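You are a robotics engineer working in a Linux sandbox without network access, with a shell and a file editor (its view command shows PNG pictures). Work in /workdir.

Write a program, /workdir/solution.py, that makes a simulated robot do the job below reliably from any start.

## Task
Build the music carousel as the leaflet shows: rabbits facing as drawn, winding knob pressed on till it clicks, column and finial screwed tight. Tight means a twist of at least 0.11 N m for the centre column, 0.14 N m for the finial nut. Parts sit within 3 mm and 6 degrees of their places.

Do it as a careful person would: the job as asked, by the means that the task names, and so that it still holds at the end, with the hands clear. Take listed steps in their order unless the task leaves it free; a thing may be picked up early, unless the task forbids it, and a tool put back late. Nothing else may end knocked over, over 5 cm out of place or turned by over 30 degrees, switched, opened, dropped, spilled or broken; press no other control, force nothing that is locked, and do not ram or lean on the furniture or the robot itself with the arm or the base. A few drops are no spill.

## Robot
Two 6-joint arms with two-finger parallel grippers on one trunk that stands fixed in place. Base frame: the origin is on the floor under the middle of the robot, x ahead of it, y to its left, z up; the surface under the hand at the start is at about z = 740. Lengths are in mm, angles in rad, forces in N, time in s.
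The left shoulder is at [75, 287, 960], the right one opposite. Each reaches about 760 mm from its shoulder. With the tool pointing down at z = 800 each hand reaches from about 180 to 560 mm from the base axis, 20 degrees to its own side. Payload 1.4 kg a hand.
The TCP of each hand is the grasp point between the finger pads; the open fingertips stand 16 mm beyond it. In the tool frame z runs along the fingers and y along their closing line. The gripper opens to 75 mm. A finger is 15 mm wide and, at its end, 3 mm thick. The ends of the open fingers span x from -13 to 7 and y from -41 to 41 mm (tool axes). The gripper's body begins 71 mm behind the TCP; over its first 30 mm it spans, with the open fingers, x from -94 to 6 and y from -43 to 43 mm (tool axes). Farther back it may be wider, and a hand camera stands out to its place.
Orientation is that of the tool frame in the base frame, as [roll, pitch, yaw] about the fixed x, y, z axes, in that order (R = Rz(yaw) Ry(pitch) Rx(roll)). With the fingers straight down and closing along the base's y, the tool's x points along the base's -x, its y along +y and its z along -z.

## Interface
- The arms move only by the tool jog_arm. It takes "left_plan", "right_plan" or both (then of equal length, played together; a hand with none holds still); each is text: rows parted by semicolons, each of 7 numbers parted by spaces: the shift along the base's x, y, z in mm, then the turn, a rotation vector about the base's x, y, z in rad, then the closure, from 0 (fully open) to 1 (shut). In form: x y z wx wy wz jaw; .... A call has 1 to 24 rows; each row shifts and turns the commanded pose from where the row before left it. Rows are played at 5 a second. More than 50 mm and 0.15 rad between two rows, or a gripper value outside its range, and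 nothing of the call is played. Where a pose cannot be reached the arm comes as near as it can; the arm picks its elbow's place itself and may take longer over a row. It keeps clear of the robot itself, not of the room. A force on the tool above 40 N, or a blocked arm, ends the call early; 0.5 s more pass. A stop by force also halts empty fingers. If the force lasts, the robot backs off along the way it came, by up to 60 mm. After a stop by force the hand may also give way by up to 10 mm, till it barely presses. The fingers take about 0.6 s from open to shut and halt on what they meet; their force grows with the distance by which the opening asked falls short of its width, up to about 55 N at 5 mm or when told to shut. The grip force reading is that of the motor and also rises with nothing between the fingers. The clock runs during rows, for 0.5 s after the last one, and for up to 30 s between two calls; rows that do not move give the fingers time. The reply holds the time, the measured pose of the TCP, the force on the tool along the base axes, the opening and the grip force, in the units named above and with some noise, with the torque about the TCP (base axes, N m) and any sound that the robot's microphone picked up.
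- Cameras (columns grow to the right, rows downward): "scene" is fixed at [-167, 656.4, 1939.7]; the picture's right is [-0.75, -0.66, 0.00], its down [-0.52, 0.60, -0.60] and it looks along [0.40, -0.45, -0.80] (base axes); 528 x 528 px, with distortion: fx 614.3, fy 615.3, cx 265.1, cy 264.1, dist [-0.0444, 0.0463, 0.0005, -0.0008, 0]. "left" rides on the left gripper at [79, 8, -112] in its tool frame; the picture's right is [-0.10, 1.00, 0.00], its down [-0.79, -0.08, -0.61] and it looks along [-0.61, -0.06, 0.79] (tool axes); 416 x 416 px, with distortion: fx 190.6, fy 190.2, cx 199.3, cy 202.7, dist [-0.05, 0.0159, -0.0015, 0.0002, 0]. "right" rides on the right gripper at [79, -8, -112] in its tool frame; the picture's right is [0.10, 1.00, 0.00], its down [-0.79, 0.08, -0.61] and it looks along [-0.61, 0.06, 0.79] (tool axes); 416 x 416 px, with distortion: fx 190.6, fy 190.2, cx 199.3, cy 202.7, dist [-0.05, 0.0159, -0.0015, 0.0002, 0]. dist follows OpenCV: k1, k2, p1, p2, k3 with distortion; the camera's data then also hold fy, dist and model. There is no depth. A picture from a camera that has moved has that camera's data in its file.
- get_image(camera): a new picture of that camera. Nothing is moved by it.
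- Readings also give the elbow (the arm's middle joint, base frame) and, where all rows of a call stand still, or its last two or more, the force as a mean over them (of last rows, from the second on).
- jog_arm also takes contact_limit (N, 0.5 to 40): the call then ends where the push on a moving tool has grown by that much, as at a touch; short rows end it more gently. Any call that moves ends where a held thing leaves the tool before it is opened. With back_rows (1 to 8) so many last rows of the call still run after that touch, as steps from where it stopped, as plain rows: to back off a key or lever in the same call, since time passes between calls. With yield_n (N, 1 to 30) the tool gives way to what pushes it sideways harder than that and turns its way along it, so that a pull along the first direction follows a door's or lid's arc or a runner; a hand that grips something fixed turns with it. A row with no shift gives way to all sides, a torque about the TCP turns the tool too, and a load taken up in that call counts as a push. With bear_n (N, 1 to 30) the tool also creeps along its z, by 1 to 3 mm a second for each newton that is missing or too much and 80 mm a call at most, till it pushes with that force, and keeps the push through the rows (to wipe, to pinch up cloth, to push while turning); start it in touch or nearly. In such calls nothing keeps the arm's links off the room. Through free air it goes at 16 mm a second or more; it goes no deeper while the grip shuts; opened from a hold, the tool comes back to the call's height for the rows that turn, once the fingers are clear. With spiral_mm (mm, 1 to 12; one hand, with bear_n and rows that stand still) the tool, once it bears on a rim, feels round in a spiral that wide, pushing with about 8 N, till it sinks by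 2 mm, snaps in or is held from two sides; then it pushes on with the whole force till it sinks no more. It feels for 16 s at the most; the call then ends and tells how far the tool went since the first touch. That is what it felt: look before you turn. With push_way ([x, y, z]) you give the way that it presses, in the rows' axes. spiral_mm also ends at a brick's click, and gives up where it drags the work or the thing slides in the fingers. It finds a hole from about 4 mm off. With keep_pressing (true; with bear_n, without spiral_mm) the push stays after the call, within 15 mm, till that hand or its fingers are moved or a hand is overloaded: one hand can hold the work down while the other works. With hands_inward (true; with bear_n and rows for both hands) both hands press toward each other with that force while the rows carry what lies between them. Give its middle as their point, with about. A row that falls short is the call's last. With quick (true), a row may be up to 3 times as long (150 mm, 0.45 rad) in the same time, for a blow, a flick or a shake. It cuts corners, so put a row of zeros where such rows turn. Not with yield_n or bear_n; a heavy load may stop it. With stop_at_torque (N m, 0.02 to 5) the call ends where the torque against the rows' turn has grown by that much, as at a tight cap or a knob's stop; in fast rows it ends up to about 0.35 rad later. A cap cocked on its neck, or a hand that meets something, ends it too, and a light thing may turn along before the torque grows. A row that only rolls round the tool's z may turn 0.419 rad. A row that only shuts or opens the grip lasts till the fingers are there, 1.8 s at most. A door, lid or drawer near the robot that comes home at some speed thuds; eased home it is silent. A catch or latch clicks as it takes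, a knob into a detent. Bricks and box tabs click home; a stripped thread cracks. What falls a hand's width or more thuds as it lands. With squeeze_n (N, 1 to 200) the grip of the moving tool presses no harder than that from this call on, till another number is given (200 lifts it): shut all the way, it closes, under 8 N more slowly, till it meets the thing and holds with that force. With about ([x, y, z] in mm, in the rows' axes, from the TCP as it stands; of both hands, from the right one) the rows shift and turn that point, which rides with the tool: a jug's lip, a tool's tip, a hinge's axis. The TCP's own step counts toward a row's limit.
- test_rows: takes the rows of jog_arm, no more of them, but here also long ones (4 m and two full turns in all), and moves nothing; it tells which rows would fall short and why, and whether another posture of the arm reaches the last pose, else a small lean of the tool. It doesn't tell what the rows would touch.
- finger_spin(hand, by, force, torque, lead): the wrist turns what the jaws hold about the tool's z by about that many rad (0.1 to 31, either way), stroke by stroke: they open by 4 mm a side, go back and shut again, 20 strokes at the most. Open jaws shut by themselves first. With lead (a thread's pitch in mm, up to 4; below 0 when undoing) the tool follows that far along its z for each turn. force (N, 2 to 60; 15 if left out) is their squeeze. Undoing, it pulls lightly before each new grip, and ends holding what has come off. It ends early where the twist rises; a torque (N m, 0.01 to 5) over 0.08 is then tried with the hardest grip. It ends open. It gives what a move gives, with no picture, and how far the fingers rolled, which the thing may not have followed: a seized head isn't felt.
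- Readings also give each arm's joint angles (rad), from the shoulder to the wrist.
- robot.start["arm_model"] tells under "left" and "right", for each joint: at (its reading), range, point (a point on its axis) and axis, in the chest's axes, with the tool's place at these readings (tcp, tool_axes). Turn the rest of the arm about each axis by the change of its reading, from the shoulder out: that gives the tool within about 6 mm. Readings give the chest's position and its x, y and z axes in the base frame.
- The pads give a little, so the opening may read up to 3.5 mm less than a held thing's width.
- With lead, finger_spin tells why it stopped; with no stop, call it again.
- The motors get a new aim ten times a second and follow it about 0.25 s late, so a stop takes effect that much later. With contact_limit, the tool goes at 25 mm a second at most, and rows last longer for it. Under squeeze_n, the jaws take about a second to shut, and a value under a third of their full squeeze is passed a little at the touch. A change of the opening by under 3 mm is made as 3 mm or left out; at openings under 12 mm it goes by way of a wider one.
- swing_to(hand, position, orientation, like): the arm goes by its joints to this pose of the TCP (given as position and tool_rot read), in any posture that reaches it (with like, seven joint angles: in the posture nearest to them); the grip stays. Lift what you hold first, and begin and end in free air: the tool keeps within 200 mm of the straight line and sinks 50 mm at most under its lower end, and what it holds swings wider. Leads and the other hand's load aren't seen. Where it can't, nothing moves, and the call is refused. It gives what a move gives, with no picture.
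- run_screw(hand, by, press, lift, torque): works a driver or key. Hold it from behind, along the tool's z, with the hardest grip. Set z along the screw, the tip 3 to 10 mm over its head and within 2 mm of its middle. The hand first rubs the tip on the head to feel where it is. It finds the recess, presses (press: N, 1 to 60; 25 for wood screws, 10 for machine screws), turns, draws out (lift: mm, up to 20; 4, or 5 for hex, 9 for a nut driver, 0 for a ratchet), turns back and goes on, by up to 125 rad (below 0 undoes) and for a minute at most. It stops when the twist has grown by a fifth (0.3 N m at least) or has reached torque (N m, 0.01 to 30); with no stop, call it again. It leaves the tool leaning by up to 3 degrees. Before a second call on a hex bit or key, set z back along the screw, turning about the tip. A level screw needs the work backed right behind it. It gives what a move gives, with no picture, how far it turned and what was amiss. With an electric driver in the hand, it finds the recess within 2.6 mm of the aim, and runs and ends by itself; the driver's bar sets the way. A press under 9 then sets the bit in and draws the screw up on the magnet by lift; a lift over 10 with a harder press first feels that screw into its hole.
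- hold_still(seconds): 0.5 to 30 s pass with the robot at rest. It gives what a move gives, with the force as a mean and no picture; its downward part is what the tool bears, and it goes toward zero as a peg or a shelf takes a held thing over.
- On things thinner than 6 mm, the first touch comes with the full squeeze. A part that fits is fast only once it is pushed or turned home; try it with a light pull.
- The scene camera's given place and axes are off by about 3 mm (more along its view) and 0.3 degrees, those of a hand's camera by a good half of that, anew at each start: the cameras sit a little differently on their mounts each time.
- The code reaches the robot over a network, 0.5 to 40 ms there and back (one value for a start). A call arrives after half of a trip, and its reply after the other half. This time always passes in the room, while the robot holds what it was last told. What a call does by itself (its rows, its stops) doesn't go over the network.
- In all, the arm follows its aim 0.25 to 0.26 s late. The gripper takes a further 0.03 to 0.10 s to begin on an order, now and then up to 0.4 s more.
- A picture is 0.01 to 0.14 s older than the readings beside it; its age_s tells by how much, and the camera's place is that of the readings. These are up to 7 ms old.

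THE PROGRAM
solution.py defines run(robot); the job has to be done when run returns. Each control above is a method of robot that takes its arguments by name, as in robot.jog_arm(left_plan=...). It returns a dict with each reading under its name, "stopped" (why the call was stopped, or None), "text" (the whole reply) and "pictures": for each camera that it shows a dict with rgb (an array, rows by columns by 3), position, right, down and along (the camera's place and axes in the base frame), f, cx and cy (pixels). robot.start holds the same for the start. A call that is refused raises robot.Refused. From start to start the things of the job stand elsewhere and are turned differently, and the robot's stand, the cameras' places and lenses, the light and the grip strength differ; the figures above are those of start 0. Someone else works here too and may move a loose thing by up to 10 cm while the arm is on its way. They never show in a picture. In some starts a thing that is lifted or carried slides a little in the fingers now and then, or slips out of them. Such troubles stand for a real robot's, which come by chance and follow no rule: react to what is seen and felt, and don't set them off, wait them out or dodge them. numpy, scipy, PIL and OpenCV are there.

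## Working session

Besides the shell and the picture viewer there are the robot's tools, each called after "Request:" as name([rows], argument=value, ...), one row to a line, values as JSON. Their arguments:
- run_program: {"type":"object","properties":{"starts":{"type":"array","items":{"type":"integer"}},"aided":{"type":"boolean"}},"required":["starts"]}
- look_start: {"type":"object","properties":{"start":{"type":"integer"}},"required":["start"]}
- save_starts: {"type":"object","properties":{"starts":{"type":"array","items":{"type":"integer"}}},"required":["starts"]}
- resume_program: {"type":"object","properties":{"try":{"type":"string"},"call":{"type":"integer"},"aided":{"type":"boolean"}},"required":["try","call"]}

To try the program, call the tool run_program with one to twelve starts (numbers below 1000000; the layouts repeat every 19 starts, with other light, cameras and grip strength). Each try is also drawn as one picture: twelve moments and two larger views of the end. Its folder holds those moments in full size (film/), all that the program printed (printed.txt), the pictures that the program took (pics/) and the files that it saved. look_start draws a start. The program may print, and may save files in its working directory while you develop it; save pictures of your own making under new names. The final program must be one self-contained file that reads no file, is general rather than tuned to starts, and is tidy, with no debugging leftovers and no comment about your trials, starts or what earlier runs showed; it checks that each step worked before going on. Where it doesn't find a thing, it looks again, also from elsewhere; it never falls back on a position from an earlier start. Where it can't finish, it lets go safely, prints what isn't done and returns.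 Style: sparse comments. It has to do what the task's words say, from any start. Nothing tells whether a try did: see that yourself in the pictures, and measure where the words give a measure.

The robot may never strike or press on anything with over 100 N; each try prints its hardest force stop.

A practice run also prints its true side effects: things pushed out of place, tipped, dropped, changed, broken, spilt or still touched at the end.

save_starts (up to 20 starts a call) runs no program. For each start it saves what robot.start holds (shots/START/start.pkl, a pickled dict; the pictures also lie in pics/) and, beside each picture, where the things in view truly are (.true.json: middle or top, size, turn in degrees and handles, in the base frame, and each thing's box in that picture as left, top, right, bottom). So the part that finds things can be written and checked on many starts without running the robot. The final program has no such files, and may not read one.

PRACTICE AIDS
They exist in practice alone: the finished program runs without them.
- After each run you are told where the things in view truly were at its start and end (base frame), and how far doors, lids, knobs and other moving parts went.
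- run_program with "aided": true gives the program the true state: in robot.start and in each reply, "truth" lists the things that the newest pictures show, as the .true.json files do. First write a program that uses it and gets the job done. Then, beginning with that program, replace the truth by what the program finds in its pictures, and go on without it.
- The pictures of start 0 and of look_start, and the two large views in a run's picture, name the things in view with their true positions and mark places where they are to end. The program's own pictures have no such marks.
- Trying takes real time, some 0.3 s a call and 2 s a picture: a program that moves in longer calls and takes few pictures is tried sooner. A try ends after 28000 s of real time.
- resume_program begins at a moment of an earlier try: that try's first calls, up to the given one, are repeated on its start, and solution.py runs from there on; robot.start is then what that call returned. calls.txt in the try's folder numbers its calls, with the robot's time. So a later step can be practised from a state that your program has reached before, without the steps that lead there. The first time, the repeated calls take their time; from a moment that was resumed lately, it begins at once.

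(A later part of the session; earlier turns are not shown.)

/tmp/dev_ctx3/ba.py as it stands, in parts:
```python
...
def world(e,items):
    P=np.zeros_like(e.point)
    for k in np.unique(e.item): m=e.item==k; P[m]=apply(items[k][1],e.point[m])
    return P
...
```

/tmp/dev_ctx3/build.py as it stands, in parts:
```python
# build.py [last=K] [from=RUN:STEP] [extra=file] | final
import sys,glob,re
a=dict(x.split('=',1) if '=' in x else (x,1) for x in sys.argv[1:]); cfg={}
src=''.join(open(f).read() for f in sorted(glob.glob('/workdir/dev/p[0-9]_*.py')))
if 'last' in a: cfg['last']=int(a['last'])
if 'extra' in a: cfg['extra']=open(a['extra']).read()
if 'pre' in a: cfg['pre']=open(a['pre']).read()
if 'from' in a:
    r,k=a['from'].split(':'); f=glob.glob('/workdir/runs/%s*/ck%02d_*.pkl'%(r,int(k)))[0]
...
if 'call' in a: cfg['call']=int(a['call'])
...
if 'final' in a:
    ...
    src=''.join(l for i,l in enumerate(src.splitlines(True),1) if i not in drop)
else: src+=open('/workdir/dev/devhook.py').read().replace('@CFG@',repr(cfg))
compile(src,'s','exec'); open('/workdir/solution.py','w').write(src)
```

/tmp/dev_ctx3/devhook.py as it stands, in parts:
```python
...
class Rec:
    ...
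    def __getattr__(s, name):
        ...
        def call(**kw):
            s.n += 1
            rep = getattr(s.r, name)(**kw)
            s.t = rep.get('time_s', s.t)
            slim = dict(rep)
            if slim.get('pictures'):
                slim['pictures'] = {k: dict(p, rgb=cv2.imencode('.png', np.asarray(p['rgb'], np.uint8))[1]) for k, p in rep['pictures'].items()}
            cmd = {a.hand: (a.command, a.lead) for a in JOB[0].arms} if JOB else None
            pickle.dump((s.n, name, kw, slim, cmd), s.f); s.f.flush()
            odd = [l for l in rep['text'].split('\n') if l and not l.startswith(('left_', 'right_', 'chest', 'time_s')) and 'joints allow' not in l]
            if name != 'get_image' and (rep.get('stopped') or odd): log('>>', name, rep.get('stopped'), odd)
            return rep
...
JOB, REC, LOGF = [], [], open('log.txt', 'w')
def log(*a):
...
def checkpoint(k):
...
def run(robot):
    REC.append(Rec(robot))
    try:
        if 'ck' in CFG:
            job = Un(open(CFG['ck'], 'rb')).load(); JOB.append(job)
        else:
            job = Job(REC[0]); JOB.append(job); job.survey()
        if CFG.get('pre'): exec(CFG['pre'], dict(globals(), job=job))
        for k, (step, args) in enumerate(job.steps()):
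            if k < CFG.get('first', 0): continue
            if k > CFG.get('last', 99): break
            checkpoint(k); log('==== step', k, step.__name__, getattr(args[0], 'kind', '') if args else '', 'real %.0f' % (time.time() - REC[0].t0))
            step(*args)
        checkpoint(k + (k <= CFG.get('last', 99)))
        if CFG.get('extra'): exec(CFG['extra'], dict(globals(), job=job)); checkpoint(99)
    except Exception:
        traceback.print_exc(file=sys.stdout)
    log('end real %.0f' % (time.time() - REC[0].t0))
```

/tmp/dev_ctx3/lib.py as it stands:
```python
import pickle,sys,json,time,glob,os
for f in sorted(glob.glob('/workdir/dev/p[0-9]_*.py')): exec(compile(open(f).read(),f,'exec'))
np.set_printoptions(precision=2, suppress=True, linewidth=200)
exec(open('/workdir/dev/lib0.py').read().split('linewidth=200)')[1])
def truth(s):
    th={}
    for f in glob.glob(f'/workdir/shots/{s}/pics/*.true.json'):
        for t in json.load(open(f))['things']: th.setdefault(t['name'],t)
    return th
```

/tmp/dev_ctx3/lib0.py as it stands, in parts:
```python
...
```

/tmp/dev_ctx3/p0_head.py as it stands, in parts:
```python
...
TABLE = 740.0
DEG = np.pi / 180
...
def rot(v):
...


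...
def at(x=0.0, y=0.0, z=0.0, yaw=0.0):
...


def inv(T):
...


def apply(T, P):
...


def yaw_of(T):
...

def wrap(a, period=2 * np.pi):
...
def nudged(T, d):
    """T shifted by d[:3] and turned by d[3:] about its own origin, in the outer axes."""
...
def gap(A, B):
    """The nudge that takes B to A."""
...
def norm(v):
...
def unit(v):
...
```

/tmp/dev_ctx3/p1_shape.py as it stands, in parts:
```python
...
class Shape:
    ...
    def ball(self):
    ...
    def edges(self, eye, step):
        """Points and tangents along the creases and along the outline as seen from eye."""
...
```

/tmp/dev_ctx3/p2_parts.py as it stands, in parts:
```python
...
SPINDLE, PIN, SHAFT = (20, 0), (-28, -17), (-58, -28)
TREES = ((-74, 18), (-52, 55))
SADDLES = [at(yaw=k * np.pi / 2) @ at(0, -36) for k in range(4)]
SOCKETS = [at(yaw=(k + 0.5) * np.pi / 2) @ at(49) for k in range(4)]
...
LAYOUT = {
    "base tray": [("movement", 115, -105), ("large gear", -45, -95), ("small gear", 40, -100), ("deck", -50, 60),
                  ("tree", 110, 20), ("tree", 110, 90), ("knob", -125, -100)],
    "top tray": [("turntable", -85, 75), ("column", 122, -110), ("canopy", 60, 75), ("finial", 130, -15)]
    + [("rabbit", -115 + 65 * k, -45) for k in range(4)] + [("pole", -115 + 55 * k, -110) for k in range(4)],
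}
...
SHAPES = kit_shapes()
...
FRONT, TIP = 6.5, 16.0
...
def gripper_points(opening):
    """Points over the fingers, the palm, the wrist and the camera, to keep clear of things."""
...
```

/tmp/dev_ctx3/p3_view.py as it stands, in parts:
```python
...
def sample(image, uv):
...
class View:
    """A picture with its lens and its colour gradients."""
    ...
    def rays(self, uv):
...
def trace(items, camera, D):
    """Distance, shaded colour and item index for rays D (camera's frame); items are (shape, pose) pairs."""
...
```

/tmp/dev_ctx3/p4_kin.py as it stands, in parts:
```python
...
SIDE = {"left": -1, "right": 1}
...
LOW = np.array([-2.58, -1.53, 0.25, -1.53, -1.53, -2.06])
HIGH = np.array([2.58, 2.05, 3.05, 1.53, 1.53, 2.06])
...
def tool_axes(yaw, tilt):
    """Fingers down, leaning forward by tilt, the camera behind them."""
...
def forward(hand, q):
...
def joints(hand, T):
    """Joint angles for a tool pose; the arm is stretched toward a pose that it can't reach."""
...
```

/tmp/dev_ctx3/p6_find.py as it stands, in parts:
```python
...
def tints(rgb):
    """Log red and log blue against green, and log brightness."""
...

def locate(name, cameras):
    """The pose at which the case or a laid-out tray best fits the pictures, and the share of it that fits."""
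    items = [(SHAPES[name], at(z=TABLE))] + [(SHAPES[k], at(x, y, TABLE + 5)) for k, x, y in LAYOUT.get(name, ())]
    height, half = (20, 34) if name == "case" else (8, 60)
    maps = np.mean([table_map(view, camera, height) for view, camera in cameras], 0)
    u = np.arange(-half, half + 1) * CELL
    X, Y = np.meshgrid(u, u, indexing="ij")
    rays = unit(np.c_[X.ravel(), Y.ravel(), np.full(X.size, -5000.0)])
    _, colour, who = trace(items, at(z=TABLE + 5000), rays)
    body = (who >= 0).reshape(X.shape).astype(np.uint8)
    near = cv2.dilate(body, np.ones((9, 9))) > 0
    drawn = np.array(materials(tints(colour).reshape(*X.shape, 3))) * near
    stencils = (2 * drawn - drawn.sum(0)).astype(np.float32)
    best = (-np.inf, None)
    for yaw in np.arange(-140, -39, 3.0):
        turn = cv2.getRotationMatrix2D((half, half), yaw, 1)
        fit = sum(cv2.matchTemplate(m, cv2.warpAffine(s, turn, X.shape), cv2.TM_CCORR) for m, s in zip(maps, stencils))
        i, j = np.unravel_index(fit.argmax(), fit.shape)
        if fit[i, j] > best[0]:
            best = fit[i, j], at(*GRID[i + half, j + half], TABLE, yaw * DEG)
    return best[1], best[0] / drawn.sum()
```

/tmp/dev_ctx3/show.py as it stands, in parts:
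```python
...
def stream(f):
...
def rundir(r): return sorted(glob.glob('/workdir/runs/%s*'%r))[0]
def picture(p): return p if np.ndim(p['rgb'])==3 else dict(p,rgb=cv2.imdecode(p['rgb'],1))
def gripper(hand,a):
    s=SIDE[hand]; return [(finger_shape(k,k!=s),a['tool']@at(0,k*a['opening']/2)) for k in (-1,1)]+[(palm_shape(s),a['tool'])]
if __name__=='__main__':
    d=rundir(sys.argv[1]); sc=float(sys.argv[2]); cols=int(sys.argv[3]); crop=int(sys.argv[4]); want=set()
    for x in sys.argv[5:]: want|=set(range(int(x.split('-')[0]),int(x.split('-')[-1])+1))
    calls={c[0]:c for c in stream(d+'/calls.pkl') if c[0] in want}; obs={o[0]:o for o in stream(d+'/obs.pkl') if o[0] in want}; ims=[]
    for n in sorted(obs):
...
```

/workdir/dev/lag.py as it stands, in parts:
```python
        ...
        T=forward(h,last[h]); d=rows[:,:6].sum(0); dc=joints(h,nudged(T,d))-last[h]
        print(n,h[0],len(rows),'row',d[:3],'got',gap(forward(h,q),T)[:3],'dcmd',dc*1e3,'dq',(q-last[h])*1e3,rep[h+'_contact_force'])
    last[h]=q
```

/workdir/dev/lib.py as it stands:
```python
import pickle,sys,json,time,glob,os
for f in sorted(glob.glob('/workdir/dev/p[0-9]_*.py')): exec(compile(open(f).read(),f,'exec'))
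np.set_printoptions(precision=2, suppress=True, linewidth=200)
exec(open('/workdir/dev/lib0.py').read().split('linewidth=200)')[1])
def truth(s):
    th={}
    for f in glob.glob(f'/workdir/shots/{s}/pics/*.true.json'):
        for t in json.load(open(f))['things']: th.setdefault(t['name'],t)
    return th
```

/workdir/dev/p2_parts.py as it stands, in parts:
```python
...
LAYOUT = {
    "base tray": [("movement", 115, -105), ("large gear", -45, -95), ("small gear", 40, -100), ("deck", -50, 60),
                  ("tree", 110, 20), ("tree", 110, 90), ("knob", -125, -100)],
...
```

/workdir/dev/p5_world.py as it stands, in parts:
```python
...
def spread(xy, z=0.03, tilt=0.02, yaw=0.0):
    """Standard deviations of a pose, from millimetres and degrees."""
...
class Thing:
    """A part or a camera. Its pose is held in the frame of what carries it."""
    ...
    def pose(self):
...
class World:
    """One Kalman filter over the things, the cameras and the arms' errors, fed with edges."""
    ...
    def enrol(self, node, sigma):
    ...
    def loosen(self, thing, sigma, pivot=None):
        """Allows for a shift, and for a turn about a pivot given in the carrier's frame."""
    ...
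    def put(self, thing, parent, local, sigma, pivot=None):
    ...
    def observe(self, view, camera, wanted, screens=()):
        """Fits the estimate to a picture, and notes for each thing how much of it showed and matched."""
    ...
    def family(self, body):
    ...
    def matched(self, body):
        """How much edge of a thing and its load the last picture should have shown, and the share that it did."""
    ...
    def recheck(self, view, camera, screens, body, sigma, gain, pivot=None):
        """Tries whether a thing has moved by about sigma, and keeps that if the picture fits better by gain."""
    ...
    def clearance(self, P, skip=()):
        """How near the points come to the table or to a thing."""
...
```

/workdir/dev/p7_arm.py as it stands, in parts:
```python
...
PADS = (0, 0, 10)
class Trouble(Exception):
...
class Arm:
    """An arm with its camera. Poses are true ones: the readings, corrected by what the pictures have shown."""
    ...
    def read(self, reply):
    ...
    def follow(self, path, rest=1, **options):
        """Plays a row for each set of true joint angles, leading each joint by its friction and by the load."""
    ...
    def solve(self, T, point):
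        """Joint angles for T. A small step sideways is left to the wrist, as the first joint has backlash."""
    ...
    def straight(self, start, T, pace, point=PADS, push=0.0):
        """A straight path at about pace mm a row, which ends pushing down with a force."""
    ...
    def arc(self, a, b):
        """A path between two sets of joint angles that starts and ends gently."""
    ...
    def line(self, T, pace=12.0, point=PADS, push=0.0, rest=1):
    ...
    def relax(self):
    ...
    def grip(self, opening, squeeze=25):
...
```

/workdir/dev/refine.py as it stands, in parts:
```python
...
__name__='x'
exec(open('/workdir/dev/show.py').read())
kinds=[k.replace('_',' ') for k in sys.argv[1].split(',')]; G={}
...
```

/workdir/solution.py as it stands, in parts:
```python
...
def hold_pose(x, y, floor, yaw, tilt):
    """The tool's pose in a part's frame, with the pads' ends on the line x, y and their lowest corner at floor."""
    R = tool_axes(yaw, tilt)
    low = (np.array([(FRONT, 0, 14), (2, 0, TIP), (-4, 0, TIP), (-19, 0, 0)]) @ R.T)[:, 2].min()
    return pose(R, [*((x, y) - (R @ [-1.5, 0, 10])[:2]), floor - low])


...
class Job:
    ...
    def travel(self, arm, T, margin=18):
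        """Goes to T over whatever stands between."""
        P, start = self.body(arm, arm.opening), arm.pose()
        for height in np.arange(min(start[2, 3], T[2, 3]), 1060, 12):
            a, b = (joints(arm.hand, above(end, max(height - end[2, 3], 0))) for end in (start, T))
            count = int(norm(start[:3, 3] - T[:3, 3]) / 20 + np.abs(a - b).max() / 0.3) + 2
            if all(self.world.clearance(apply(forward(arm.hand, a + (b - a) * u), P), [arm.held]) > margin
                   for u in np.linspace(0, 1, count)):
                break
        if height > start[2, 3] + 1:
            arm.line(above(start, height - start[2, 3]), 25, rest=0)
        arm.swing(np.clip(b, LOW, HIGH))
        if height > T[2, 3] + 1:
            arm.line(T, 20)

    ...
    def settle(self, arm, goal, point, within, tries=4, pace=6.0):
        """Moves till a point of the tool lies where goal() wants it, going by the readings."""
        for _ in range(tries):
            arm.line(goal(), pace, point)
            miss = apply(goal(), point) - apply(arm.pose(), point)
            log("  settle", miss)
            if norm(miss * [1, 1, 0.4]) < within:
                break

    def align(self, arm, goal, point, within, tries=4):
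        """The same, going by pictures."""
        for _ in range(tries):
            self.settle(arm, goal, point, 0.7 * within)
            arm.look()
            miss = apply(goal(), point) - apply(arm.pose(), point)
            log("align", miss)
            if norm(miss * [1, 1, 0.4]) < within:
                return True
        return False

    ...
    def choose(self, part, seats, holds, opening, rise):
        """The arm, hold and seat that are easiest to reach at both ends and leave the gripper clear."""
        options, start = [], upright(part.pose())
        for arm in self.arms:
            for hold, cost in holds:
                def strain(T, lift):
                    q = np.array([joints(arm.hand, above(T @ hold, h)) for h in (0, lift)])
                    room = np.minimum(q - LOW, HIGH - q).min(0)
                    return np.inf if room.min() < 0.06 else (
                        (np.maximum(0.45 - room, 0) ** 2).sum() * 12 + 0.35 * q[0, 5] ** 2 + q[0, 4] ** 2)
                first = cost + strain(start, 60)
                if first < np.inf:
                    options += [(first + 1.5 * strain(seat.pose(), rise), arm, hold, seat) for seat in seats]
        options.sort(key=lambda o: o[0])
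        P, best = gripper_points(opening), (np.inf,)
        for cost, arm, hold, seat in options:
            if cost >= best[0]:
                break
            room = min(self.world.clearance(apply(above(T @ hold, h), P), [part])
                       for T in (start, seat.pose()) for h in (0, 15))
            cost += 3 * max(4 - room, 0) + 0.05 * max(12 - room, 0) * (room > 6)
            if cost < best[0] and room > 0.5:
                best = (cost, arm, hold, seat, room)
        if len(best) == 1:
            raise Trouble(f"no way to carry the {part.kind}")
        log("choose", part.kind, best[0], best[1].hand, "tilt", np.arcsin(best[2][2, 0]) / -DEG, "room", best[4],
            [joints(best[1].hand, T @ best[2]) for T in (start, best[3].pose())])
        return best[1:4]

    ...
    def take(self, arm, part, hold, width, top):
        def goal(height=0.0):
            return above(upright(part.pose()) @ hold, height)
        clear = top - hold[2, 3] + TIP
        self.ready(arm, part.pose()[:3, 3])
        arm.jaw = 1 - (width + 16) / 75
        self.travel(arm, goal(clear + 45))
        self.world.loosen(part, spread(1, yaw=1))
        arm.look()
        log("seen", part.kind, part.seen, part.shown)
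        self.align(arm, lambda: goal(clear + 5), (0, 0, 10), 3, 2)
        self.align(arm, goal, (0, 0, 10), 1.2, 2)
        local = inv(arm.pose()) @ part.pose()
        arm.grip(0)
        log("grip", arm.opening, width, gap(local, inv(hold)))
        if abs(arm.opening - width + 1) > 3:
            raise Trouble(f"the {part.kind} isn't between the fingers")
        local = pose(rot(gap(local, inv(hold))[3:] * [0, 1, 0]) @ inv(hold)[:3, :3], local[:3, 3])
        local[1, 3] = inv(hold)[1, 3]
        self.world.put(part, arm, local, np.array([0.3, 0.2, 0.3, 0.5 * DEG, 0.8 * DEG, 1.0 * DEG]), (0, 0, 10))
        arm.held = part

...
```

```bash
cd /workdir && python - <<'E'
f='dev/p6_find.py'; s=open(f).read()
s=s.replace('''def locate(name, cameras):
    """The pose at which the case or a laid-out tray best fits the pictures, and the share of it that fits."""
    items = [(SHAPES[name], at(z=TABLE))] + [(SHAPES[k], at(x, y, TABLE + 5)) for k, x, y in LAYOUT.get(name, ())]
    height, half = (20, 34) if name == "case" else (8, 60)
''','''def locate(family, cameras):
    """The pose at which the case or a tray, with its load, best fits the pictures, and the share of it that fits."""
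    items = [(t.shape, at(z=TABLE) @ inv(family[0].pose()) @ t.pose()) for t in family]
    kinds = [t.kind for t in family]
    height, half = (8, 60) if kinds[0] != "case" else (45 if "deck" in kinds else 20, 34)
''')
s+='''

class Comparison:
    """A picture held against how the known things would look without one of them."""
    WIDTH = np.array([0.14, 0.2, 0.5])

    def __init__(self, view, camera, things, part):
        self.view, self.camera, self.shape = view, camera, part.shape
        self.items = [(t.shape, t.pose()) for t in things if t is not part]
        self.uv = np.stack(np.meshgrid(*(np.arange(1, n - 1, 2.0) for n in view.size)), -1)
        self.rays = view.rays(self.uv.reshape(-1, 2))
        self.far, colour, _ = trace(self.items, camera, self.rays)
        self.hits = apply(camera, self.rays * self.far[:, None])
        self.valid = (self.far < 700) & (self.hits[:, 0] > 205) & (colour.sum(1) > 150)
        self.tints = tints(sample(view.rgb, self.uv).reshape(-1, 3))
        self.tints -= np.median((self.tints - tints(colour))[self.valid], 0)
        self.unlike = self.distance(slice(None), colour)

    def distance(self, pixels, colour):
        return np.linalg.norm((self.tints[pixels] - tints(colour)) / self.WIDTH, axis=1)

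    def evidence(self, T):
        """From -1 to 1 for each pixel that the part would cover at T: whether it looks like the part."""
        middle, radius = self.shape.ball
        o = apply(inv(self.camera) @ T, middle)
        i = np.nonzero(o @ o - (self.rays @ o) ** 2 < radius ** 2)[0]
        far, colour, who = trace([(self.shape, T)], self.camera, self.rays[i])
        shown = (who == 0) & (far < self.far[i])
        i, colour = i[shown], colour[shown]
        return np.clip(self.unlike[i] - self.distance(i, colour), -1, 1)

    def patches(self):
        """For each unexplained patch in the part's colours: the ray to it, the height behind it and its area."""
        colours = {tuple(c[6:]) for c in self.shape.cones} | {tuple(c) for _, c in self.shape.hulls}
        like = np.min([self.distance(slice(None), np.multiply(c, 0.85)) for c in colours], 0)
        mask = (self.valid & (like < 2.2) & (self.unlike > like + 0.8)).reshape(self.uv.shape[:2]).astype(np.uint8)
        count, labels = cv2.connectedComponents(cv2.morphologyEx(mask, cv2.MORPH_OPEN, np.ones((2, 2))))
        for k in range(1, count):
            i = np.nonzero(labels.ravel() == k)[0]
            area = ((2 * self.far[i] / self.view.f[0]) ** 2 * self.rays[i, 2] ** 3).sum()
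            yield self.camera[:3, :3] @ unit(self.rays[i].mean(0)), np.percentile(self.hits[i, 2], 40), area

    def resting(self, ray, floor):
        """The pose, standing, lying or upside down, in which the part best explains a patch."""
        eye, (middle, radius) = self.camera[:3, 3], self.shape.ball
        P, best = self.shape.edges(np.array([0, 0, 500.0]), 3)[0], []
        for lean, handicap in ((0, 1), (0.5, 0.95), (-0.5, 0.95), (1, 0.85)):
            for yaw in np.arange(0, 360, 15) * DEG:
                R = rot([0, 0, yaw]) @ rot([lean * np.pi, 0, 0])
                centre = eye + ray * (floor - ((P - middle) @ R[2]).min() - eye[2]) / ray[2]
                T = pose(R, centre - R @ middle)
                best.append((self.evidence(T).sum(), handicap, T))
        results = []
        for score, handicap, T in sorted(best, key=lambda b: -b[0] * b[1])[:8]:
            for step in radius * np.array([0.3, 0.15, 0.15, 0.07]):
                tries = [nudged(T, sign * step * np.eye(6)[k] / (radius if k == 5 else 1))
                         for k in (0, 1, 5) for sign in (-1, 1)]
                score, T = max([(score, T)] + [(self.evidence(U).sum(), U) for U in tries], key=lambda b: b[0])
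            results.append((score * handicap, T))
        return max(results, key=lambda b: b[0])[1]
'''
open(f,'w').write(s)
E
cat > /tmp/d.py <<'E'
import sys; sys.argv=['x']
exec(open('/workdir/dev/show.py').read().split("if __name__")[0].replace("glob.glob('/workdir/dev/p[0-9]","glob.glob('/workdir/dev/p[0-7]"))
for r,ns in (('014',[190,227,271,275]),('015',[308,352,363,397]),('020',[722,751,755,784,833,915])):
    d=rundir(r); obs={o[0]:o for o in stream(d+'/obs.pkl')}; calls={c[0]:c for c in stream(d+'/calls.pkl') if c[0] in ns}
    for n in ns:
        _,hand,before,cam,st,dt=obs[n]
        v=View(picture(calls[n][3]['pictures'][hand]))
        things=[Thing(k,None,T) for k,T,_,_ in st['things']]; scr=[Thing('g',None,T,s) for s,T in gripper(hand,st['arms'][hand])]
        tool=st['arms'][hand]['tool']
        part=min([t for t in things if 'tray' not in t.kind and t.kind!='case'],key=lambda t:norm(apply(t.local,t.shape.ball[0])-tool[:3,3]))
        t0=time.time(); c=Comparison(v,cam,things+scr,part); t1=time.time()
        ev=c.evidence(part.local); ev2=c.evidence(at(15,15)@part.local)
        P=sorted(c.patches(),key=lambda p:-p[2])
        mid=apply(part.local,part.shape.ball[0]); 
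        off=[norm(np.cross(p[0],mid-cam[:3,3])) for p in P]
        print(n,part.kind,'t %.2f'%(t1-t0),'ev %d %.2f, off %.2f'%(len(ev),ev.mean(),ev2.mean()),[(int(p[2]),int(o)) for p,o in zip(P,off)][:7],end=' ')
        k=[i for i in range(len(P)) if off[i]<part.shape.ball[1]*0.6]
        if k:
            t0=time.time(); T=c.resting(*P[k[0]][:2]); print(gap(T,part.local)[:3],'up %.2f yaw %.0f'%(T[2,2],wrap(yaw_of(T)-yaw_of(part.local))/DEG),'%.2f'%c.evidence(T).mean(),'t %.1f'%(time.time()-t0))
        else: print()
E
python /tmp/d.py
```

```text
190 deck t 0.10 ev 8248 0.63, off 0.33 [(12172, 14), (222, 75), (43, 126), (37, 118)] [ 4.05  3.36 -6.  ] up 1.00 yaw -1 0.63 t 3.2
227 tree t 0.09 ev 108 0.55, off -0.95 [(251, 4), (43, 172)] [  4.84  -2.92 -16.03] up 1.00 yaw 83 0.80 t 0.1
271 tree t 0.11 ev 151 -0.17, off -1.00 [] 
275 tree t 0.10 ev 115 0.65, off -0.81 [(426, 143), (145, 5)] [  8.78   0.66 -16.03] up 1.00 yaw 83 0.88 t 0.2
308 knob t 0.06 ev 119 0.66, off -0.70 [(314, 4)] [ 6.07 -4.39 11.  ] up 0.00 yaw -46 0.76 t 0.1
352 knob t 0.10 ev 141 0.92, off -0.94 [(384, 4)] [ 1.51 -1.   -2.7 ] up 1.00 yaw 153 0.94 t 0.1
363 turntable t 0.17 ev 2492 0.97, off 0.53 [(8982, 11), (285, 91), (169, 134), (156, 95), (131, 84), (125, 101), (120, 92)] [-0.44 -3.13 17.99] up -1.00 yaw 90 0.86 t 6.2
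397 column t 0.10 ev 179 0.81, off -0.60 [(750, 9), (404, 97), (247, 113), (140, 95), (135, 125)] [ 3.11 -1.59  0.  ] up 1.00 yaw 90 0.64 t 0.3
722 rabbit t 0.15 ev 89 0.87, off -1.00 [(8779, 140), (589, 77), (535, 102), (480, 68), (376, 121), (290, 82), (285, 3)] [ 1.43  0.68 -0.  ] up 1.00 yaw -7 0.66 t 0.3
751 column t 0.12 ev 594 0.42, off -0.32 [(3247, 21), (2289, 85), (164, 7), (88, 22), (38, 8), (36, 15)] [156.29  34.49 -79.6 ] up 1.00 yaw 61 0.18 t 0.3
755 pole t 0.13 ev 55 0.60, off -1.00 [(43, 20)] [17.95  6.99 67.25] up -1.00 yaw 90 0.31 t 0.1
784 column t 0.10 ev 459 0.54, off -0.48 [(1154, 15), (289, 133), (92, 8), (44, 18), (42, 39), (28, 64), (17, 46)] [-37.98 112.98 -19.83] up 0.00 yaw 106 0.59 t 0.3
833 pole t 0.12 ev 52 0.08, off -1.00 [(29, 18)] [ 6.42  1.44 67.27] up -1.00 yaw 90 0.33 t 0.1
915 canopy t 0.17 ev 2771 0.42, off 0.23 [(5957, 13), (195, 138), (156, 142), (152, 143), (114, 133), (107, 136), (107, 130)] [ 3.04 -0.26 -0.09] up 1.00 yaw 90 0.42 t 0.6
```

```bash
cd /workdir && cat > dev/p8_job.py <<'E'


# ---------------------------------------------------------------- the job

# How a part is held: its width there, where the fingers close, how low their tips go, and the part's top.
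HOLDS = {
    "movement": (6, (0, 0), 34, 57), "large gear": (18.4, (0, 0), 5.5, 15), "small gear": (15.8, (0, 0), 5.5, 15),
    "deck": (25.7, SPINDLE, 12.3, 22), "tree": (22.6, (0, 0), 17, 49), "knob": (22.2, (0, 0), 4, 17),
    "turntable": (22, (0, 0), 8, 18), "column": (21.8, (0, 0), 50, 96), "rabbit": (10, (0, 0), 23, 46),
    "pole": (7.2, (0, 0), 50, 68), "canopy": (22.4, (0, 0), 25.5, 35), "finial": (20.6, (0, 0), 3, 26),
}
# How far above its seat a part first meets it, and above which height it isn't down.
ENTRIES = {
    "movement": (4.6, 2.4), "large gear": (64, 4), "small gear": (14, 4), "deck": (50, 2.8), "tree": (8, 3.5),
    "knob": (12.5, 5), "turntable": (30, 3.5), "column": (11.5, 7.5), "rabbit": (7, 3), "pole": (10.4, 4),
    "canopy": (43, 3), "finial": (9.6, 7),
}
TIGHT = {"column": 0.11, "finial": 0.14}
FREE_TURNING = ("tree", "knob", "column", "pole", "finial")
SLIDE = np.array([3, 0.3, 3, 1 * DEG, 6 * DEG, 2 * DEG])
CREEP = np.array([0.15, 0.05, 0.15, 0.1 * DEG, 0.35 * DEG, 0.3 * DEG])


def hold_pose(x, y, floor, yaw, tilt):
    """The tool's pose in a part's frame, with the pads' ends on the line x, y and their lowest corner at floor."""
    R = tool_axes(yaw, tilt)
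    low = (np.array([(FRONT, 0, 14), (2, 0, TIP), (-4, 0, TIP), (-19, 0, 0)]) @ R.T)[:, 2].min()
    return pose(R, [*((x, y) - (R @ [-1.5, 0, 10])[:2]), floor - low])


def holds_for(kind):
    """The ways to hold a part, each with a cost."""
    _, (x, y), floor, _ = HOLDS[kind]
    yaws, shifts = ((0, 180), (0, -5, 5)) if kind == "rabbit" else (range(0, 360, 15), (0,))
    return [(hold_pose(x + shift, y, floor, yaw * DEG, tilt * DEG), (tilt / 14) ** 2 + (shift / 8) ** 2)
            for yaw in yaws for shift in shifts for tilt in range(-28, 43, 7)]


def above(T, height):
    return at(z=height) @ T


def upright(T):
    return at(*T[:3, 3], yaw_of(T))


def lean(T):
    return np.arccos(np.clip(T[2, 2], -1, 1))


def base_of(arm):
    return np.array([60, -300 * SIDE[arm.hand], 0])


def strain(hand, T, lift):
    """How awkward it is for an arm to be at T and above it."""
    q = np.array([joints(hand, above(T, h)) for h in (0, lift)])
    room = np.minimum(q - LOW, HIGH - q).min(0)
    if room.min() < 0.06:
        return np.inf
    return 12 * (np.maximum(0.45 - room, 0) ** 2).sum() + 0.35 * q[0, 5] ** 2 + q[0, 4] ** 2


class Job:
    def __init__(self, robot):
        self.robot, self.world = robot, World()
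        self.arms = [Arm(robot, self.world, hand) for hand in SIDE]
        self.scene = self.world.enrol(Thing("camera", None, View(robot.start["pictures"]["scene"]).given),
                                      spread(3.5, 4, 0.3, 0.3))
        self.parts, self.bodies, self.known = {}, [], []

    # -------- moving about

    def travel(self, arm, T, margin=18):
        """Goes to T over whatever stands between."""
        P, start = gripper_points(max(arm.opening, 75 * (1 - arm.jaw))), arm.pose()
        if arm.held:
            P = np.vstack([P, apply(arm.held.local, arm.held.shape.edges(np.array([0, 0, 500.0]), 6)[0])])
        for height in np.arange(min(start[2, 3], T[2, 3]), 1060, 12):
            ends = [above(end, max(height - end[2, 3], 0)) for end in (start, T)]
            a, b = (np.clip(joints(arm.hand, end), LOW, HIGH) for end in ends)
            count = int(norm(start[:3, 3] - T[:3, 3]) / 20 + np.abs(a - b).max() / 0.3) + 2
            if all(self.world.clearance(apply(forward(arm.hand, a + (b - a) * u), P), [arm.held]) > margin
                   for u in np.linspace(0, 1, count)):
                break
        up = arm.straight(start, ends[0], 20) if height > start[2, 3] + 1 else []
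        down = arm.straight(ends[1], T, 16) if height > T[2, 3] + 1 else []
        arm.follow(up + arm.arc(a, b) + down)

    def park(self, arm):
        T = pose(tool_axes(-1.45 * SIDE[arm.hand], 0), [80, -475 * SIDE[arm.hand], 985])
        if norm(gap(T, arm.pose())[:3]) > 25:
            self.travel(arm, T)

    def settle(self, arm, goal, point, within, pace=6.0):
        """Moves till a point of the tool lies where goal() wants it, going by the readings."""
        for _ in range(3):
            arm.line(goal(), pace, point)
            miss = apply(goal(), point) - apply(arm.pose(), point)
            log("  settle", miss)
            if norm(miss * [1, 1, 0.4]) < within:
                break

    def align(self, arm, goal, point, within, tries=3):
        """The same, going by pictures."""
        for _ in range(tries):
            self.settle(arm, goal, point, 0.8 * within)
            self.look(arm)
            miss = apply(goal(), point) - apply(arm.pose(), point)
            log("align", miss)
            if norm(miss * [1, 1, 0.4]) < within:
                break

    # -------- seeing

    def look(self, arm):
        """Takes a picture, and follows what has been pushed aside or has slid in the fingers."""
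        view = arm.look()
        sight = (view, arm.camera, arm.gripper)
        for body in self.bodies:
            shown, seen = self.world.matched(body)
            if body.parent is None and shown > 150 and seen < 0.45:
                log("poor", body.kind, shown, seen)
                if not self.world.recheck(*sight, body, spread(5, yaw=4), 0.15) and seen < 0.25:
                    self.world.recheck(*sight, body, spread(30, yaw=12), 0.3)
        if arm.held:
            self.world.recheck(*sight, arm.held, SLIDE, 0.08, PADS)
        return view

    def overview(self):
        for arm in self.arms:
            self.park(arm)
        return View(self.robot.get_image(camera="scene")["pictures"]["scene"])

    def survey(self):
        view = self.overview()
        for name in ("case", *LAYOUT):
            body = self.world.enrol(Thing(name, None, at(z=TABLE)), np.zeros(6))
            self.bodies.append(body)
            for kind, x, y in LAYOUT.get(name, ()):
                part = self.world.enrol(Thing(kind, body, at(x, y, 5)), spread(0.4, yaw=0.5))
                self.parts.setdefault(kind, []).append(part)
            T, fit = locate(self.world.family(body), [(view, self.scene.pose())])
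            log("located", name, T[:2, 3], yaw_of(T) / DEG, fit)
            self.world.put(body, None, T, spread(10, yaw=3))
        self.case = self.bodies[0]
        for body in self.bodies:
            self.world.observe(view, self.scene, self.world.family(body))
            log("fitted", body.kind, self.world.matched(body))

    def viewpoint(self, arm, spot, turn=0.0, tilt=0.0, z=950):
        base = base_of(arm)
        heading = np.arctan2(*(spot - base)[1::-1])
        reach = np.clip(norm((spot - base)[:2]) - 60, 230, 400)
        return pose(tool_axes(heading + turn, tilt), base + [reach * np.cos(heading), reach * np.sin(heading), z])

    def ready(self, arm, spot):
        """Clears the way for an arm. At its first use it views the kit from three sides, which shows its errors."""
        for other in self.arms:
            if other is not arm:
                self.park(other)
        if arm not in self.known:
            for turn, tilt, z in ((0, 0, 950), (0.5, 0.25, 930), (-0.5, 0.1, 910)):
                self.travel(arm, self.viewpoint(arm, spot, turn, tilt, z))
                arm.look(calibrate=True)
            self.known.append(arm)

    def present(self, arm, view, part):
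        evidence = Comparison(view, arm.camera.pose(), self.world.things + arm.gripper, part).evidence(part.pose())
        return evidence.mean() if len(evidence) > 8 else 0.0

    # -------- taking hold

    def choose(self, part, start, seats, holds, width, rise):
        """The cost, arm, hold and seat that are easiest to reach at both ends and leave the gripper clear."""
        options = []
        for arm in self.arms:
            for hold, cost in holds:
                first = cost + strain(arm.hand, start @ hold, 60)
                if first < np.inf:
                    options += [(first + 1.5 * strain(arm.hand, seat.pose() @ hold, rise), arm, hold, seat)
                                for seat in seats]
        options.sort(key=lambda o: o[0])
        wide, narrow, best = gripper_points(width + 14), gripper_points(width + 6), (np.inf, None, None, None)
        for cost, arm, hold, seat in options[:300]:
            if cost >= best[0]:
                break
            room = min(self.world.clearance(apply(above(T @ hold, h), P), [part])
                       for T, P in ((start, wide), (seat.pose(), narrow)) for h in (0, 15))
            cost += 3 * max(4 - room, 0) + 0.05 * max(12 - room, 0) * (room > 6)
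            if cost < best[0] and room > 0.5:
                best = (cost, arm, hold, seat)
        log("choose", part.kind, best[0], best[1] and (best[1].hand, "tilt", np.arcsin(best[2][2, 0]) / -DEG,
            [joints(best[1].hand, T @ best[2]) for T in (start, best[3].pose())]))
        return best

    def take(self, arm, part, hold, width, top):
        def goal(height=0.0):
            return above(part.pose() @ hold, height)
        clear = top - hold[2, 3] + TIP
        self.ready(arm, part.pose()[:3, 3])
        arm.jaw = 1 - (width + 14) / 75
        self.travel(arm, goal(clear + 30))
        self.world.loosen(part, spread(1, yaw=1))
        view = self.look(arm)
        log("seen", part.kind, part.seen, part.shown, self.present(arm, view, part))
        if part.seen < 0.4 and not self.world.recheck(view, arm.camera, arm.gripper, part, spread(6, yaw=10), 0.25):
            if part.seen < 0.15 or self.present(arm, view, part) < 0:
                raise Trouble(f"the {part.kind} isn't where it was")
        self.settle(arm, lambda: goal(clear + 4), PADS, 3.5, 10)
        self.align(arm, lambda: goal(0.5), PADS, 1.4)
        local, planned = inv(arm.pose()) @ part.pose(), inv(hold)
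        arm.grip(0)
        log("grip", arm.opening, width, gap(local, planned))
        if abs(arm.opening - width + 1) > 3:
            raise Trouble(f"the {part.kind} isn't between the fingers")
        local = pose(rot(gap(local, planned)[3:] * [0, 1, 0]) @ planned[:3, :3], local[:3, 3])
        local[1, 3] = planned[1, 3]
        self.world.put(part, arm, local, np.array([0.3, 0.2, 0.3, 0.5 * DEG, 0.8 * DEG, 1.0 * DEG]), PADS)
        arm.held = part

    def release(self, arm, parent, local, sigma):
        arm.relax()
        part, arm.held = arm.held, None
        self.world.put(part, parent, local, sigma)
        arm.grip(arm.opening + (7 if part.kind == "rabbit" else 10))

    def draw_case(self):
        """Slides the case, by a wall, to where the hands can stand upright over it."""
        T, trays = self.case.pose(), self.bodies[1:]
        outline = self.case.shape.edges(np.array([0, 0, 500.0]), 15)[0] * [1, 1, 0] + [0, 0, 8]

        def effort(p):
            far = [min(max(norm((tray.pose()[:3, 3] - base_of(arm))[:2]) - 450, 0) ** 2 / 4
                       + max(norm(p - base_of(arm)[:2]) - 385, 0) ** 2 for arm in self.arms) for tray in trays]
            return far[0] + 2 * far[1] + 3 * norm(p - T[:2, 3])
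        spots = [np.array([x, y]) for x in np.arange(335, 470, 15) for y in T[1, 3] + np.arange(-120, 121, 10)]
        for spot in sorted(spots, key=effort):
            if effort(spot) > effort(T[:2, 3]) - 1500:
                return
            if all(self.world.clearance(apply(at(*(spot + u * (T[:2, 3] - spot)), TABLE, yaw_of(T)), outline)
                                        + [0, 0, 2], [self.case]) > 9 for u in (0, 0.2, 0.4, 0.6)):
                break
        log("spot", spot)
        goal = Thing("seat", None, at(*spot, TABLE, yaw_of(T)))
        holds = [(hold_pose(side * 91, y, 22, np.pi / 2, tilt * DEG), (tilt / 15) ** 2 + (y / 50) ** 2)
                 for side in (-1, 1) for y in (-40, -20, 0) for tilt in (0, 10, 20, 30)]
        _, arm, hold, _ = self.choose(self.case, T, [goal], holds, 14, 60)
        self.take(arm, self.case, hold, 8, 44)
        arm.touching = True
        arm.line(goal.pose() @ hold, 12)
        beyond = np.clip(gap(goal.pose() @ hold, arm.pose())[:2], -25, 25)
        arm.line(at(*beyond) @ goal.pose() @ hold, 8)
        T = upright(self.case.pose())
        T[2, 3] = TABLE
        self.release(arm, None, T, spread(4, yaw=3))
        arm.line(above(arm.pose(), 70), 14)
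        self.look(arm)
        log("case", self.case.pose()[:3, 3], yaw_of(self.case.pose()) / DEG, self.case.seen)

    # -------- fitting a part

    def carry(self, arm, part, hold, seat, entry):
        width, _, _, top = HOLDS[part.kind]
        self.take(arm, part, hold, width, top)
        arm.line(above(arm.pose(), 22), 6)
        self.look(arm)
        log("held", part.seen, part.shown, gap(part.local, inv(hold)) * [1, 1, 1, 57, 57, 57], arm.opening)
        self.world.loosen(part, CREEP, PADS)
        self.world.loosen(seat.parent, spread(0.2, yaw=0.6 if seat.parent.kind == "turntable" else 0.1))
        self.world.loosen(self.case, spread(0.5, yaw=0.3))
        self.travel(arm, above(seat.pose() @ inv(part.local), entry + 20))
        self.look(arm)
        log("held", part.seen, part.shown, gap(part.local, inv(hold)) * [1, 1, 1, 57, 57, 57], arm.opening)

    def insert(self, arm, seat, entry, down):
        """Lowers the held part into its seat. Where it catches, it is jiggled, or lifted and aimed anew."""
        part = arm.held
        nose = (*HOLDS[part.kind][1], 0)
        level, arm.clicked = entry, False

        def goal(height, x=0.0, y=0.0, turn=0.0):
            heading = at(yaw=yaw_of(arm.pose()))
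            shift = at(*apply(heading, [x, y, height]))
            return shift @ seat.pose() @ at(*nose) @ at(yaw=turn * DEG) @ inv(at(*nose)) @ inv(part.local)

        def miss():
            return apply(part.pose(), nose) - apply(seat.pose(), nose)
        for aim in ((0, 0, 0), (0, 0, 0), (1.3, 0, 1), (-1.3, 0, -1), (0, 1.2, -1), (0, -1.2, 1), (2.4, 0, 0),
                    (-2.4, 0, 0)):
            point, deep = apply(part.local, nose), max(level - 10, -1.5)
            self.align(arm, lambda: goal(level + 4, *aim), point, 0.9)
            arm.line(goal(deep, *aim), 1.7, point)
            log("entered", miss(), "level", level)
            if miss()[2] > max(level - 4, down):
                arm.touching = True
                arm.follow([(arm.solve(goal(deep, 3 * np.cos(a), 3 * np.sin(a)), point), np.zeros(6))
                            for a in np.arange(12) * np.pi / 4] + [(arm.solve(goal(deep), point), np.zeros(6))])
                arm.touching = False
                log("jiggled", miss())
            if deep > -1.5 and miss()[2] < level - 4:
                arm.line(goal(-1.5), 4, point, push=1)
            self.world.loosen(part, CREEP, PADS)
            self.look(arm)
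            log("down", miss(), part.seen)
            if miss()[2] < down and norm(miss()[:2]) < 4:
                return
            level = min(miss()[2] + 2, entry) if down < miss()[2] and norm(miss()[:2]) < 4 else entry
            self.world.loosen(part, SLIDE / 4, PADS)
            arm.line(above(arm.pose(), level + 4 - miss()[2]), 4, point)
        raise Trouble(f"the {part.kind} doesn't go in")

    def press_home(self, arm):
        T, point = arm.pose(), arm.held.local[:3, 3]
        arm.grip(0, 60)
        arm.touching = True
        for force in (9, 15, 21, 26, 30, 33):
            if not arm.clicked:
                arm.line(T, 2, point, push=force, rest=2)
                log("press", force, gap(arm.pose(), T)[:3], arm.reply[arm.hand + "_contact_force"])
        arm.relax()

    def leave(self, arm, seat, down):
        """Lets go, and checks that the part has stayed in its seat."""
        part, local = arm.held, upright(seat.local)
        self.release(arm, seat.parent, local, spread(0.5, down / 2, 1.5, 2.5))
        arm.line(above(arm.pose(), 45), 9)
        view = self.look(arm)
        if part.seen < 0.5:
            self.world.recheck(view, arm.camera, arm.gripper, part, spread(2.5, 4, 6, 8), 0.2)
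        off = gap(part.local, local)
        log("placed", part.kind, off * [1, 1, 1, 57, 57, 57], part.seen, part.shown, self.present(arm, view, part))
        if part.seen < 0.25 and self.present(arm, view, part) < 0:
            raise Trouble(f"the {part.kind} has left its seat")
        if off[2] > down + 0.5 or norm(off[:2]) > 3.5 or lean(part.local) > 7 * DEG:
            raise Trouble(f"the {part.kind} isn't down in its seat")

    def mount(self, part, parent, local):
        entry, down = ENTRIES[part.kind]
        turns = range(0, 360, 30) if part.kind in FREE_TURNING else (0,)
        seats = [Thing("seat", parent, local @ at(yaw=turn * DEG)) for turn in turns]
        holds, width = holds_for(part.kind), HOLDS[part.kind][0]
        cost, arm, hold, seat = self.choose(part, part.pose(), seats, holds, width, entry + 20)
        if cost > 14:
            self.turn_round(part, seats, holds, cost)
            cost, arm, hold, seat = self.choose(part, part.pose(), seats, holds, width, entry + 20)
        if not arm:
            raise Trouble(f"no way to carry the {part.kind}")
        self.carry(arm, part, hold, seat, entry)
        self.insert(arm, seat, entry, down)
        if part.kind == "knob":
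            self.press_home(arm)
        self.leave(arm, seat, down)
        if part.kind == "knob" and not arm.clicked:
            raise Trouble("the knob hasn't clicked")

    def turn_round(self, part, seats, holds, direct):
        """Stands a part on a free piece of a tray, where that makes for a better hold."""
        width, best = HOLDS[part.kind][0], (direct - 4, None)
        ring = np.array([(35 * np.cos(a), 35 * np.sin(a), 45) for a in np.arange(12) * np.pi / 6])
        spots = [(tray, x, y) for tray in self.bodies[1:] for x in (-100, 0, 100) for y in (-90, 0, 90)
                 if self.world.clearance(apply(tray.pose() @ at(x, y), ring), [part]) > 28]
        spots.sort(key=lambda s: min(norm((apply(s[0].pose(), [*s[1:], 0]) - base_of(arm))[:2])
                                     + norm((part.pose()[:3, 3] - base_of(arm))[:2]) for arm in self.arms))
        for tray, x, y in spots[:2]:
            for turn in range(0, 360, 20):
                stand = Thing("seat", tray, at(x, y, 5, turn * DEG))
                second = self.choose(part, stand.pose(), seats, holds, width, 30)[0]
                if second < best[0]:
                    first, *way = self.choose(part, part.pose(), [stand], holds, width, 30)
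                    best = min(best, (first + second, way), key=lambda b: b[0])
        if best[1]:
            arm, hold, stand = best[1]
            self.carry(arm, part, hold, stand, 0)
            self.insert(arm, stand, 2, 2)
            self.leave(arm, stand, 3)

    def tighten(self, part):
        """Turns a part clockwise, stroke by stroke, till the fingers slip on it at more than the twist asked for."""
        width, floor = HOLDS[part.kind][0], {"column": 50, "finial": 4.5}[part.kind]
        arm = min(self.arms, key=lambda a: norm((part.pose()[:3, 3] - base_of(a))[:2]))
        self.ready(arm, part.pose()[:3, 3])
        heading = np.arctan2(*(part.pose()[:3, 3] - base_of(arm))[1::-1])
        squeeze, wanted = 30, 0.075 + 1.15 * TIGHT[part.kind]

        def grasp(turn, height=0.0):
            return pose(tool_axes(heading - turn, 0), apply(part.pose(), [0, 0, floor + TIP + height]))

        def stroke(a, b, push=0.0):
            load = np.array([0, 0, -push, 0, 0, 0])
            turns = np.linspace(a, b, int(abs(b - a) / 0.143) + 2)[1:]
            return [(np.clip(joints(arm.hand, grasp(turn)), LOW, HIGH), load) for turn in turns]
        arm.jaw = 1 - (width + 14) / 75
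        self.travel(arm, grasp(-1.65, 45))
        for count in range(14):
            self.align(arm, lambda: grasp(-1.65), PADS, 1.3, 2)
            arm.grip(0, squeeze)
            log("stroke", count, arm.opening, part.local[:3, 3], part.seen)
            if abs(arm.opening - width + 1) > 3:
                raise Trouble(f"the {part.kind} isn't between the fingers")
            arm.touching, turn = True, -1.65
            while turn < 1.3:
                free = arm.follow(stroke(turn, 1.6, 1), 1, stop_at_torque=0.17)
                turn = wrap(heading + np.pi - yaw_of(arm.pose() @ pose(np.diag([1, -1, -1]), [0, 0, 0])))
                log("turned", turn, free, arm.reply[arm.hand + "_moment"], (arm.pose() - grasp(turn))[:3, 3])
                if free and arm.reply[arm.hand + "_moment"][2] < 0.12:
                    break
                for _ in range(4):
                    arm.follow(stroke(turn, turn + 0.05) + stroke(turn + 0.05, turn + 0.1))
                    turn, twist = turn + 0.1, arm.twist()
                    log("twist", twist, squeeze, arm.reply[arm.hand + "_grasp_force"])
                    if twist > wanted:
                        arm.relax()
                        arm.grip(width + 14)
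                        arm.line(above(arm.pose(), 45), 9)
                        self.world.loosen(self.case, spread(2, yaw=3))
                        self.look(arm)
                        log("tight", part.local[:3, 3], part.seen)
                        return
                    if twist < 0.1:
                        break
                    squeeze += 6
                    arm.grip(0, squeeze)
            arm.relax()
            arm.grip(width + 14)
            self.world.loosen(part, spread(0.1, 0.7, 0.3))
            arm.follow(stroke(turn, -1.65))
        raise Trouble(f"the {part.kind} doesn't come tight")

    def steps(self):
        P = self.parts
        case, deck, table, canopy = self.case, P["deck"][0], P["turntable"][0], P["canopy"][0]
        yield self.draw_case, ()
        yield self.mount, (P["movement"][0], case, at(*SHAFT, 8))
        yield self.mount, (P["large gear"][0], case, at(*SPINDLE, 26))
        yield self.mount, (P["small gear"][0], case, at(*PIN, 26))
        yield self.mount, (deck, case, at(0, 0, 38))
        for tree, place in zip(P["tree"], TREES):
            yield self.mount, (tree, deck, at(*place, 11))
        yield self.mount, (P["knob"][0], deck, at(*SHAFT, 14))
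        yield self.mount, (table, deck, at(*SPINDLE, 22))
        yield self.mount, (P["column"][0], table, at(z=18.5))
        yield self.tighten, (P["column"][0],)
        for rabbit, saddle in zip(P["rabbit"], SADDLES):
            yield self.mount, (rabbit, table, saddle @ pose(rot([4 * DEG, 0, 0]), [0, 0, 6]))
        for pole, socket in zip(P["pole"], SOCKETS):
            yield self.mount, (pole, table, socket @ at(z=6))
        yield self.mount, (canopy, table, at(z=70))
        yield self.mount, (P["finial"][0], canopy, at(z=34.8))
        yield self.tighten, (P["finial"][0],)
        yield self.overview, ()
E
python - <<'E'
exec(open('/workdir/dev/lib.py').read())
for h,t in ((0.7,-1.65),(0.7,1.3),(-0.1,0.2)):
    T=pose(tool_axes(h-t,0),[0,0,0]); print(t,wrap(h + np.pi - yaw_of(T @ pose(np.diag([1, -1, -1]), [0, 0, 0]))), yaw_of(T), np.arctan2(-T[1,0],-T[0,0]))
E
```

```text
-1.65 -1.6499999999999995 0.0 2.3499999999999996
1.3 1.3000000000000007 0.0 -0.6000000000000002
0.2 0.19999999999999973 0.0 -0.30000000000000004
```

```bash
cd /workdir && python - <<'E'
f='dev/p8_job.py'; s=open(f).read()
s=s.replace('''def lean(T):''','''def heading_of(tool):
    return np.arctan2(-tool[1, 0], -tool[0, 0])


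def lean(T):''')
s=s.replace('heading = at(yaw=yaw_of(arm.pose()))','heading = at(yaw=heading_of(arm.pose()))')
s=s.replace('wrap(heading + np.pi - yaw_of(arm.pose() @ pose(np.diag([1, -1, -1]), [0, 0, 0])))','wrap(heading - heading_of(arm.pose()))')
open(f,'w').write(s)
f='dev/devhook.py'; s=open(f).read()
s=s.replace('''    except Exception:
        traceback.print_exc(file=sys.stdout)
''','''    except Exception:
        traceback.print_exc(file=sys.stdout); log(traceback.format_exc())
        if JOB:
            checkpoint(98)
            for c in ('scene', 'left', 'right'): REC[0].get_image(camera=c)
''')
s=s.replace('''            pickle.dump((s.n, name, kw, slim, cmd), s.f); s.f.flush()
''','''            pickle.dump((s.n, name, kw, slim, cmd), s.f); s.f.flush()
''')
open(f,'w').write(s)
E
python dev/build.py last=2 && python -c "
import ast;ast.parse(open('solution.py').read())"; python -m pyflakes solution.py 2>/dev/null | head
```

```text
(no output)
```

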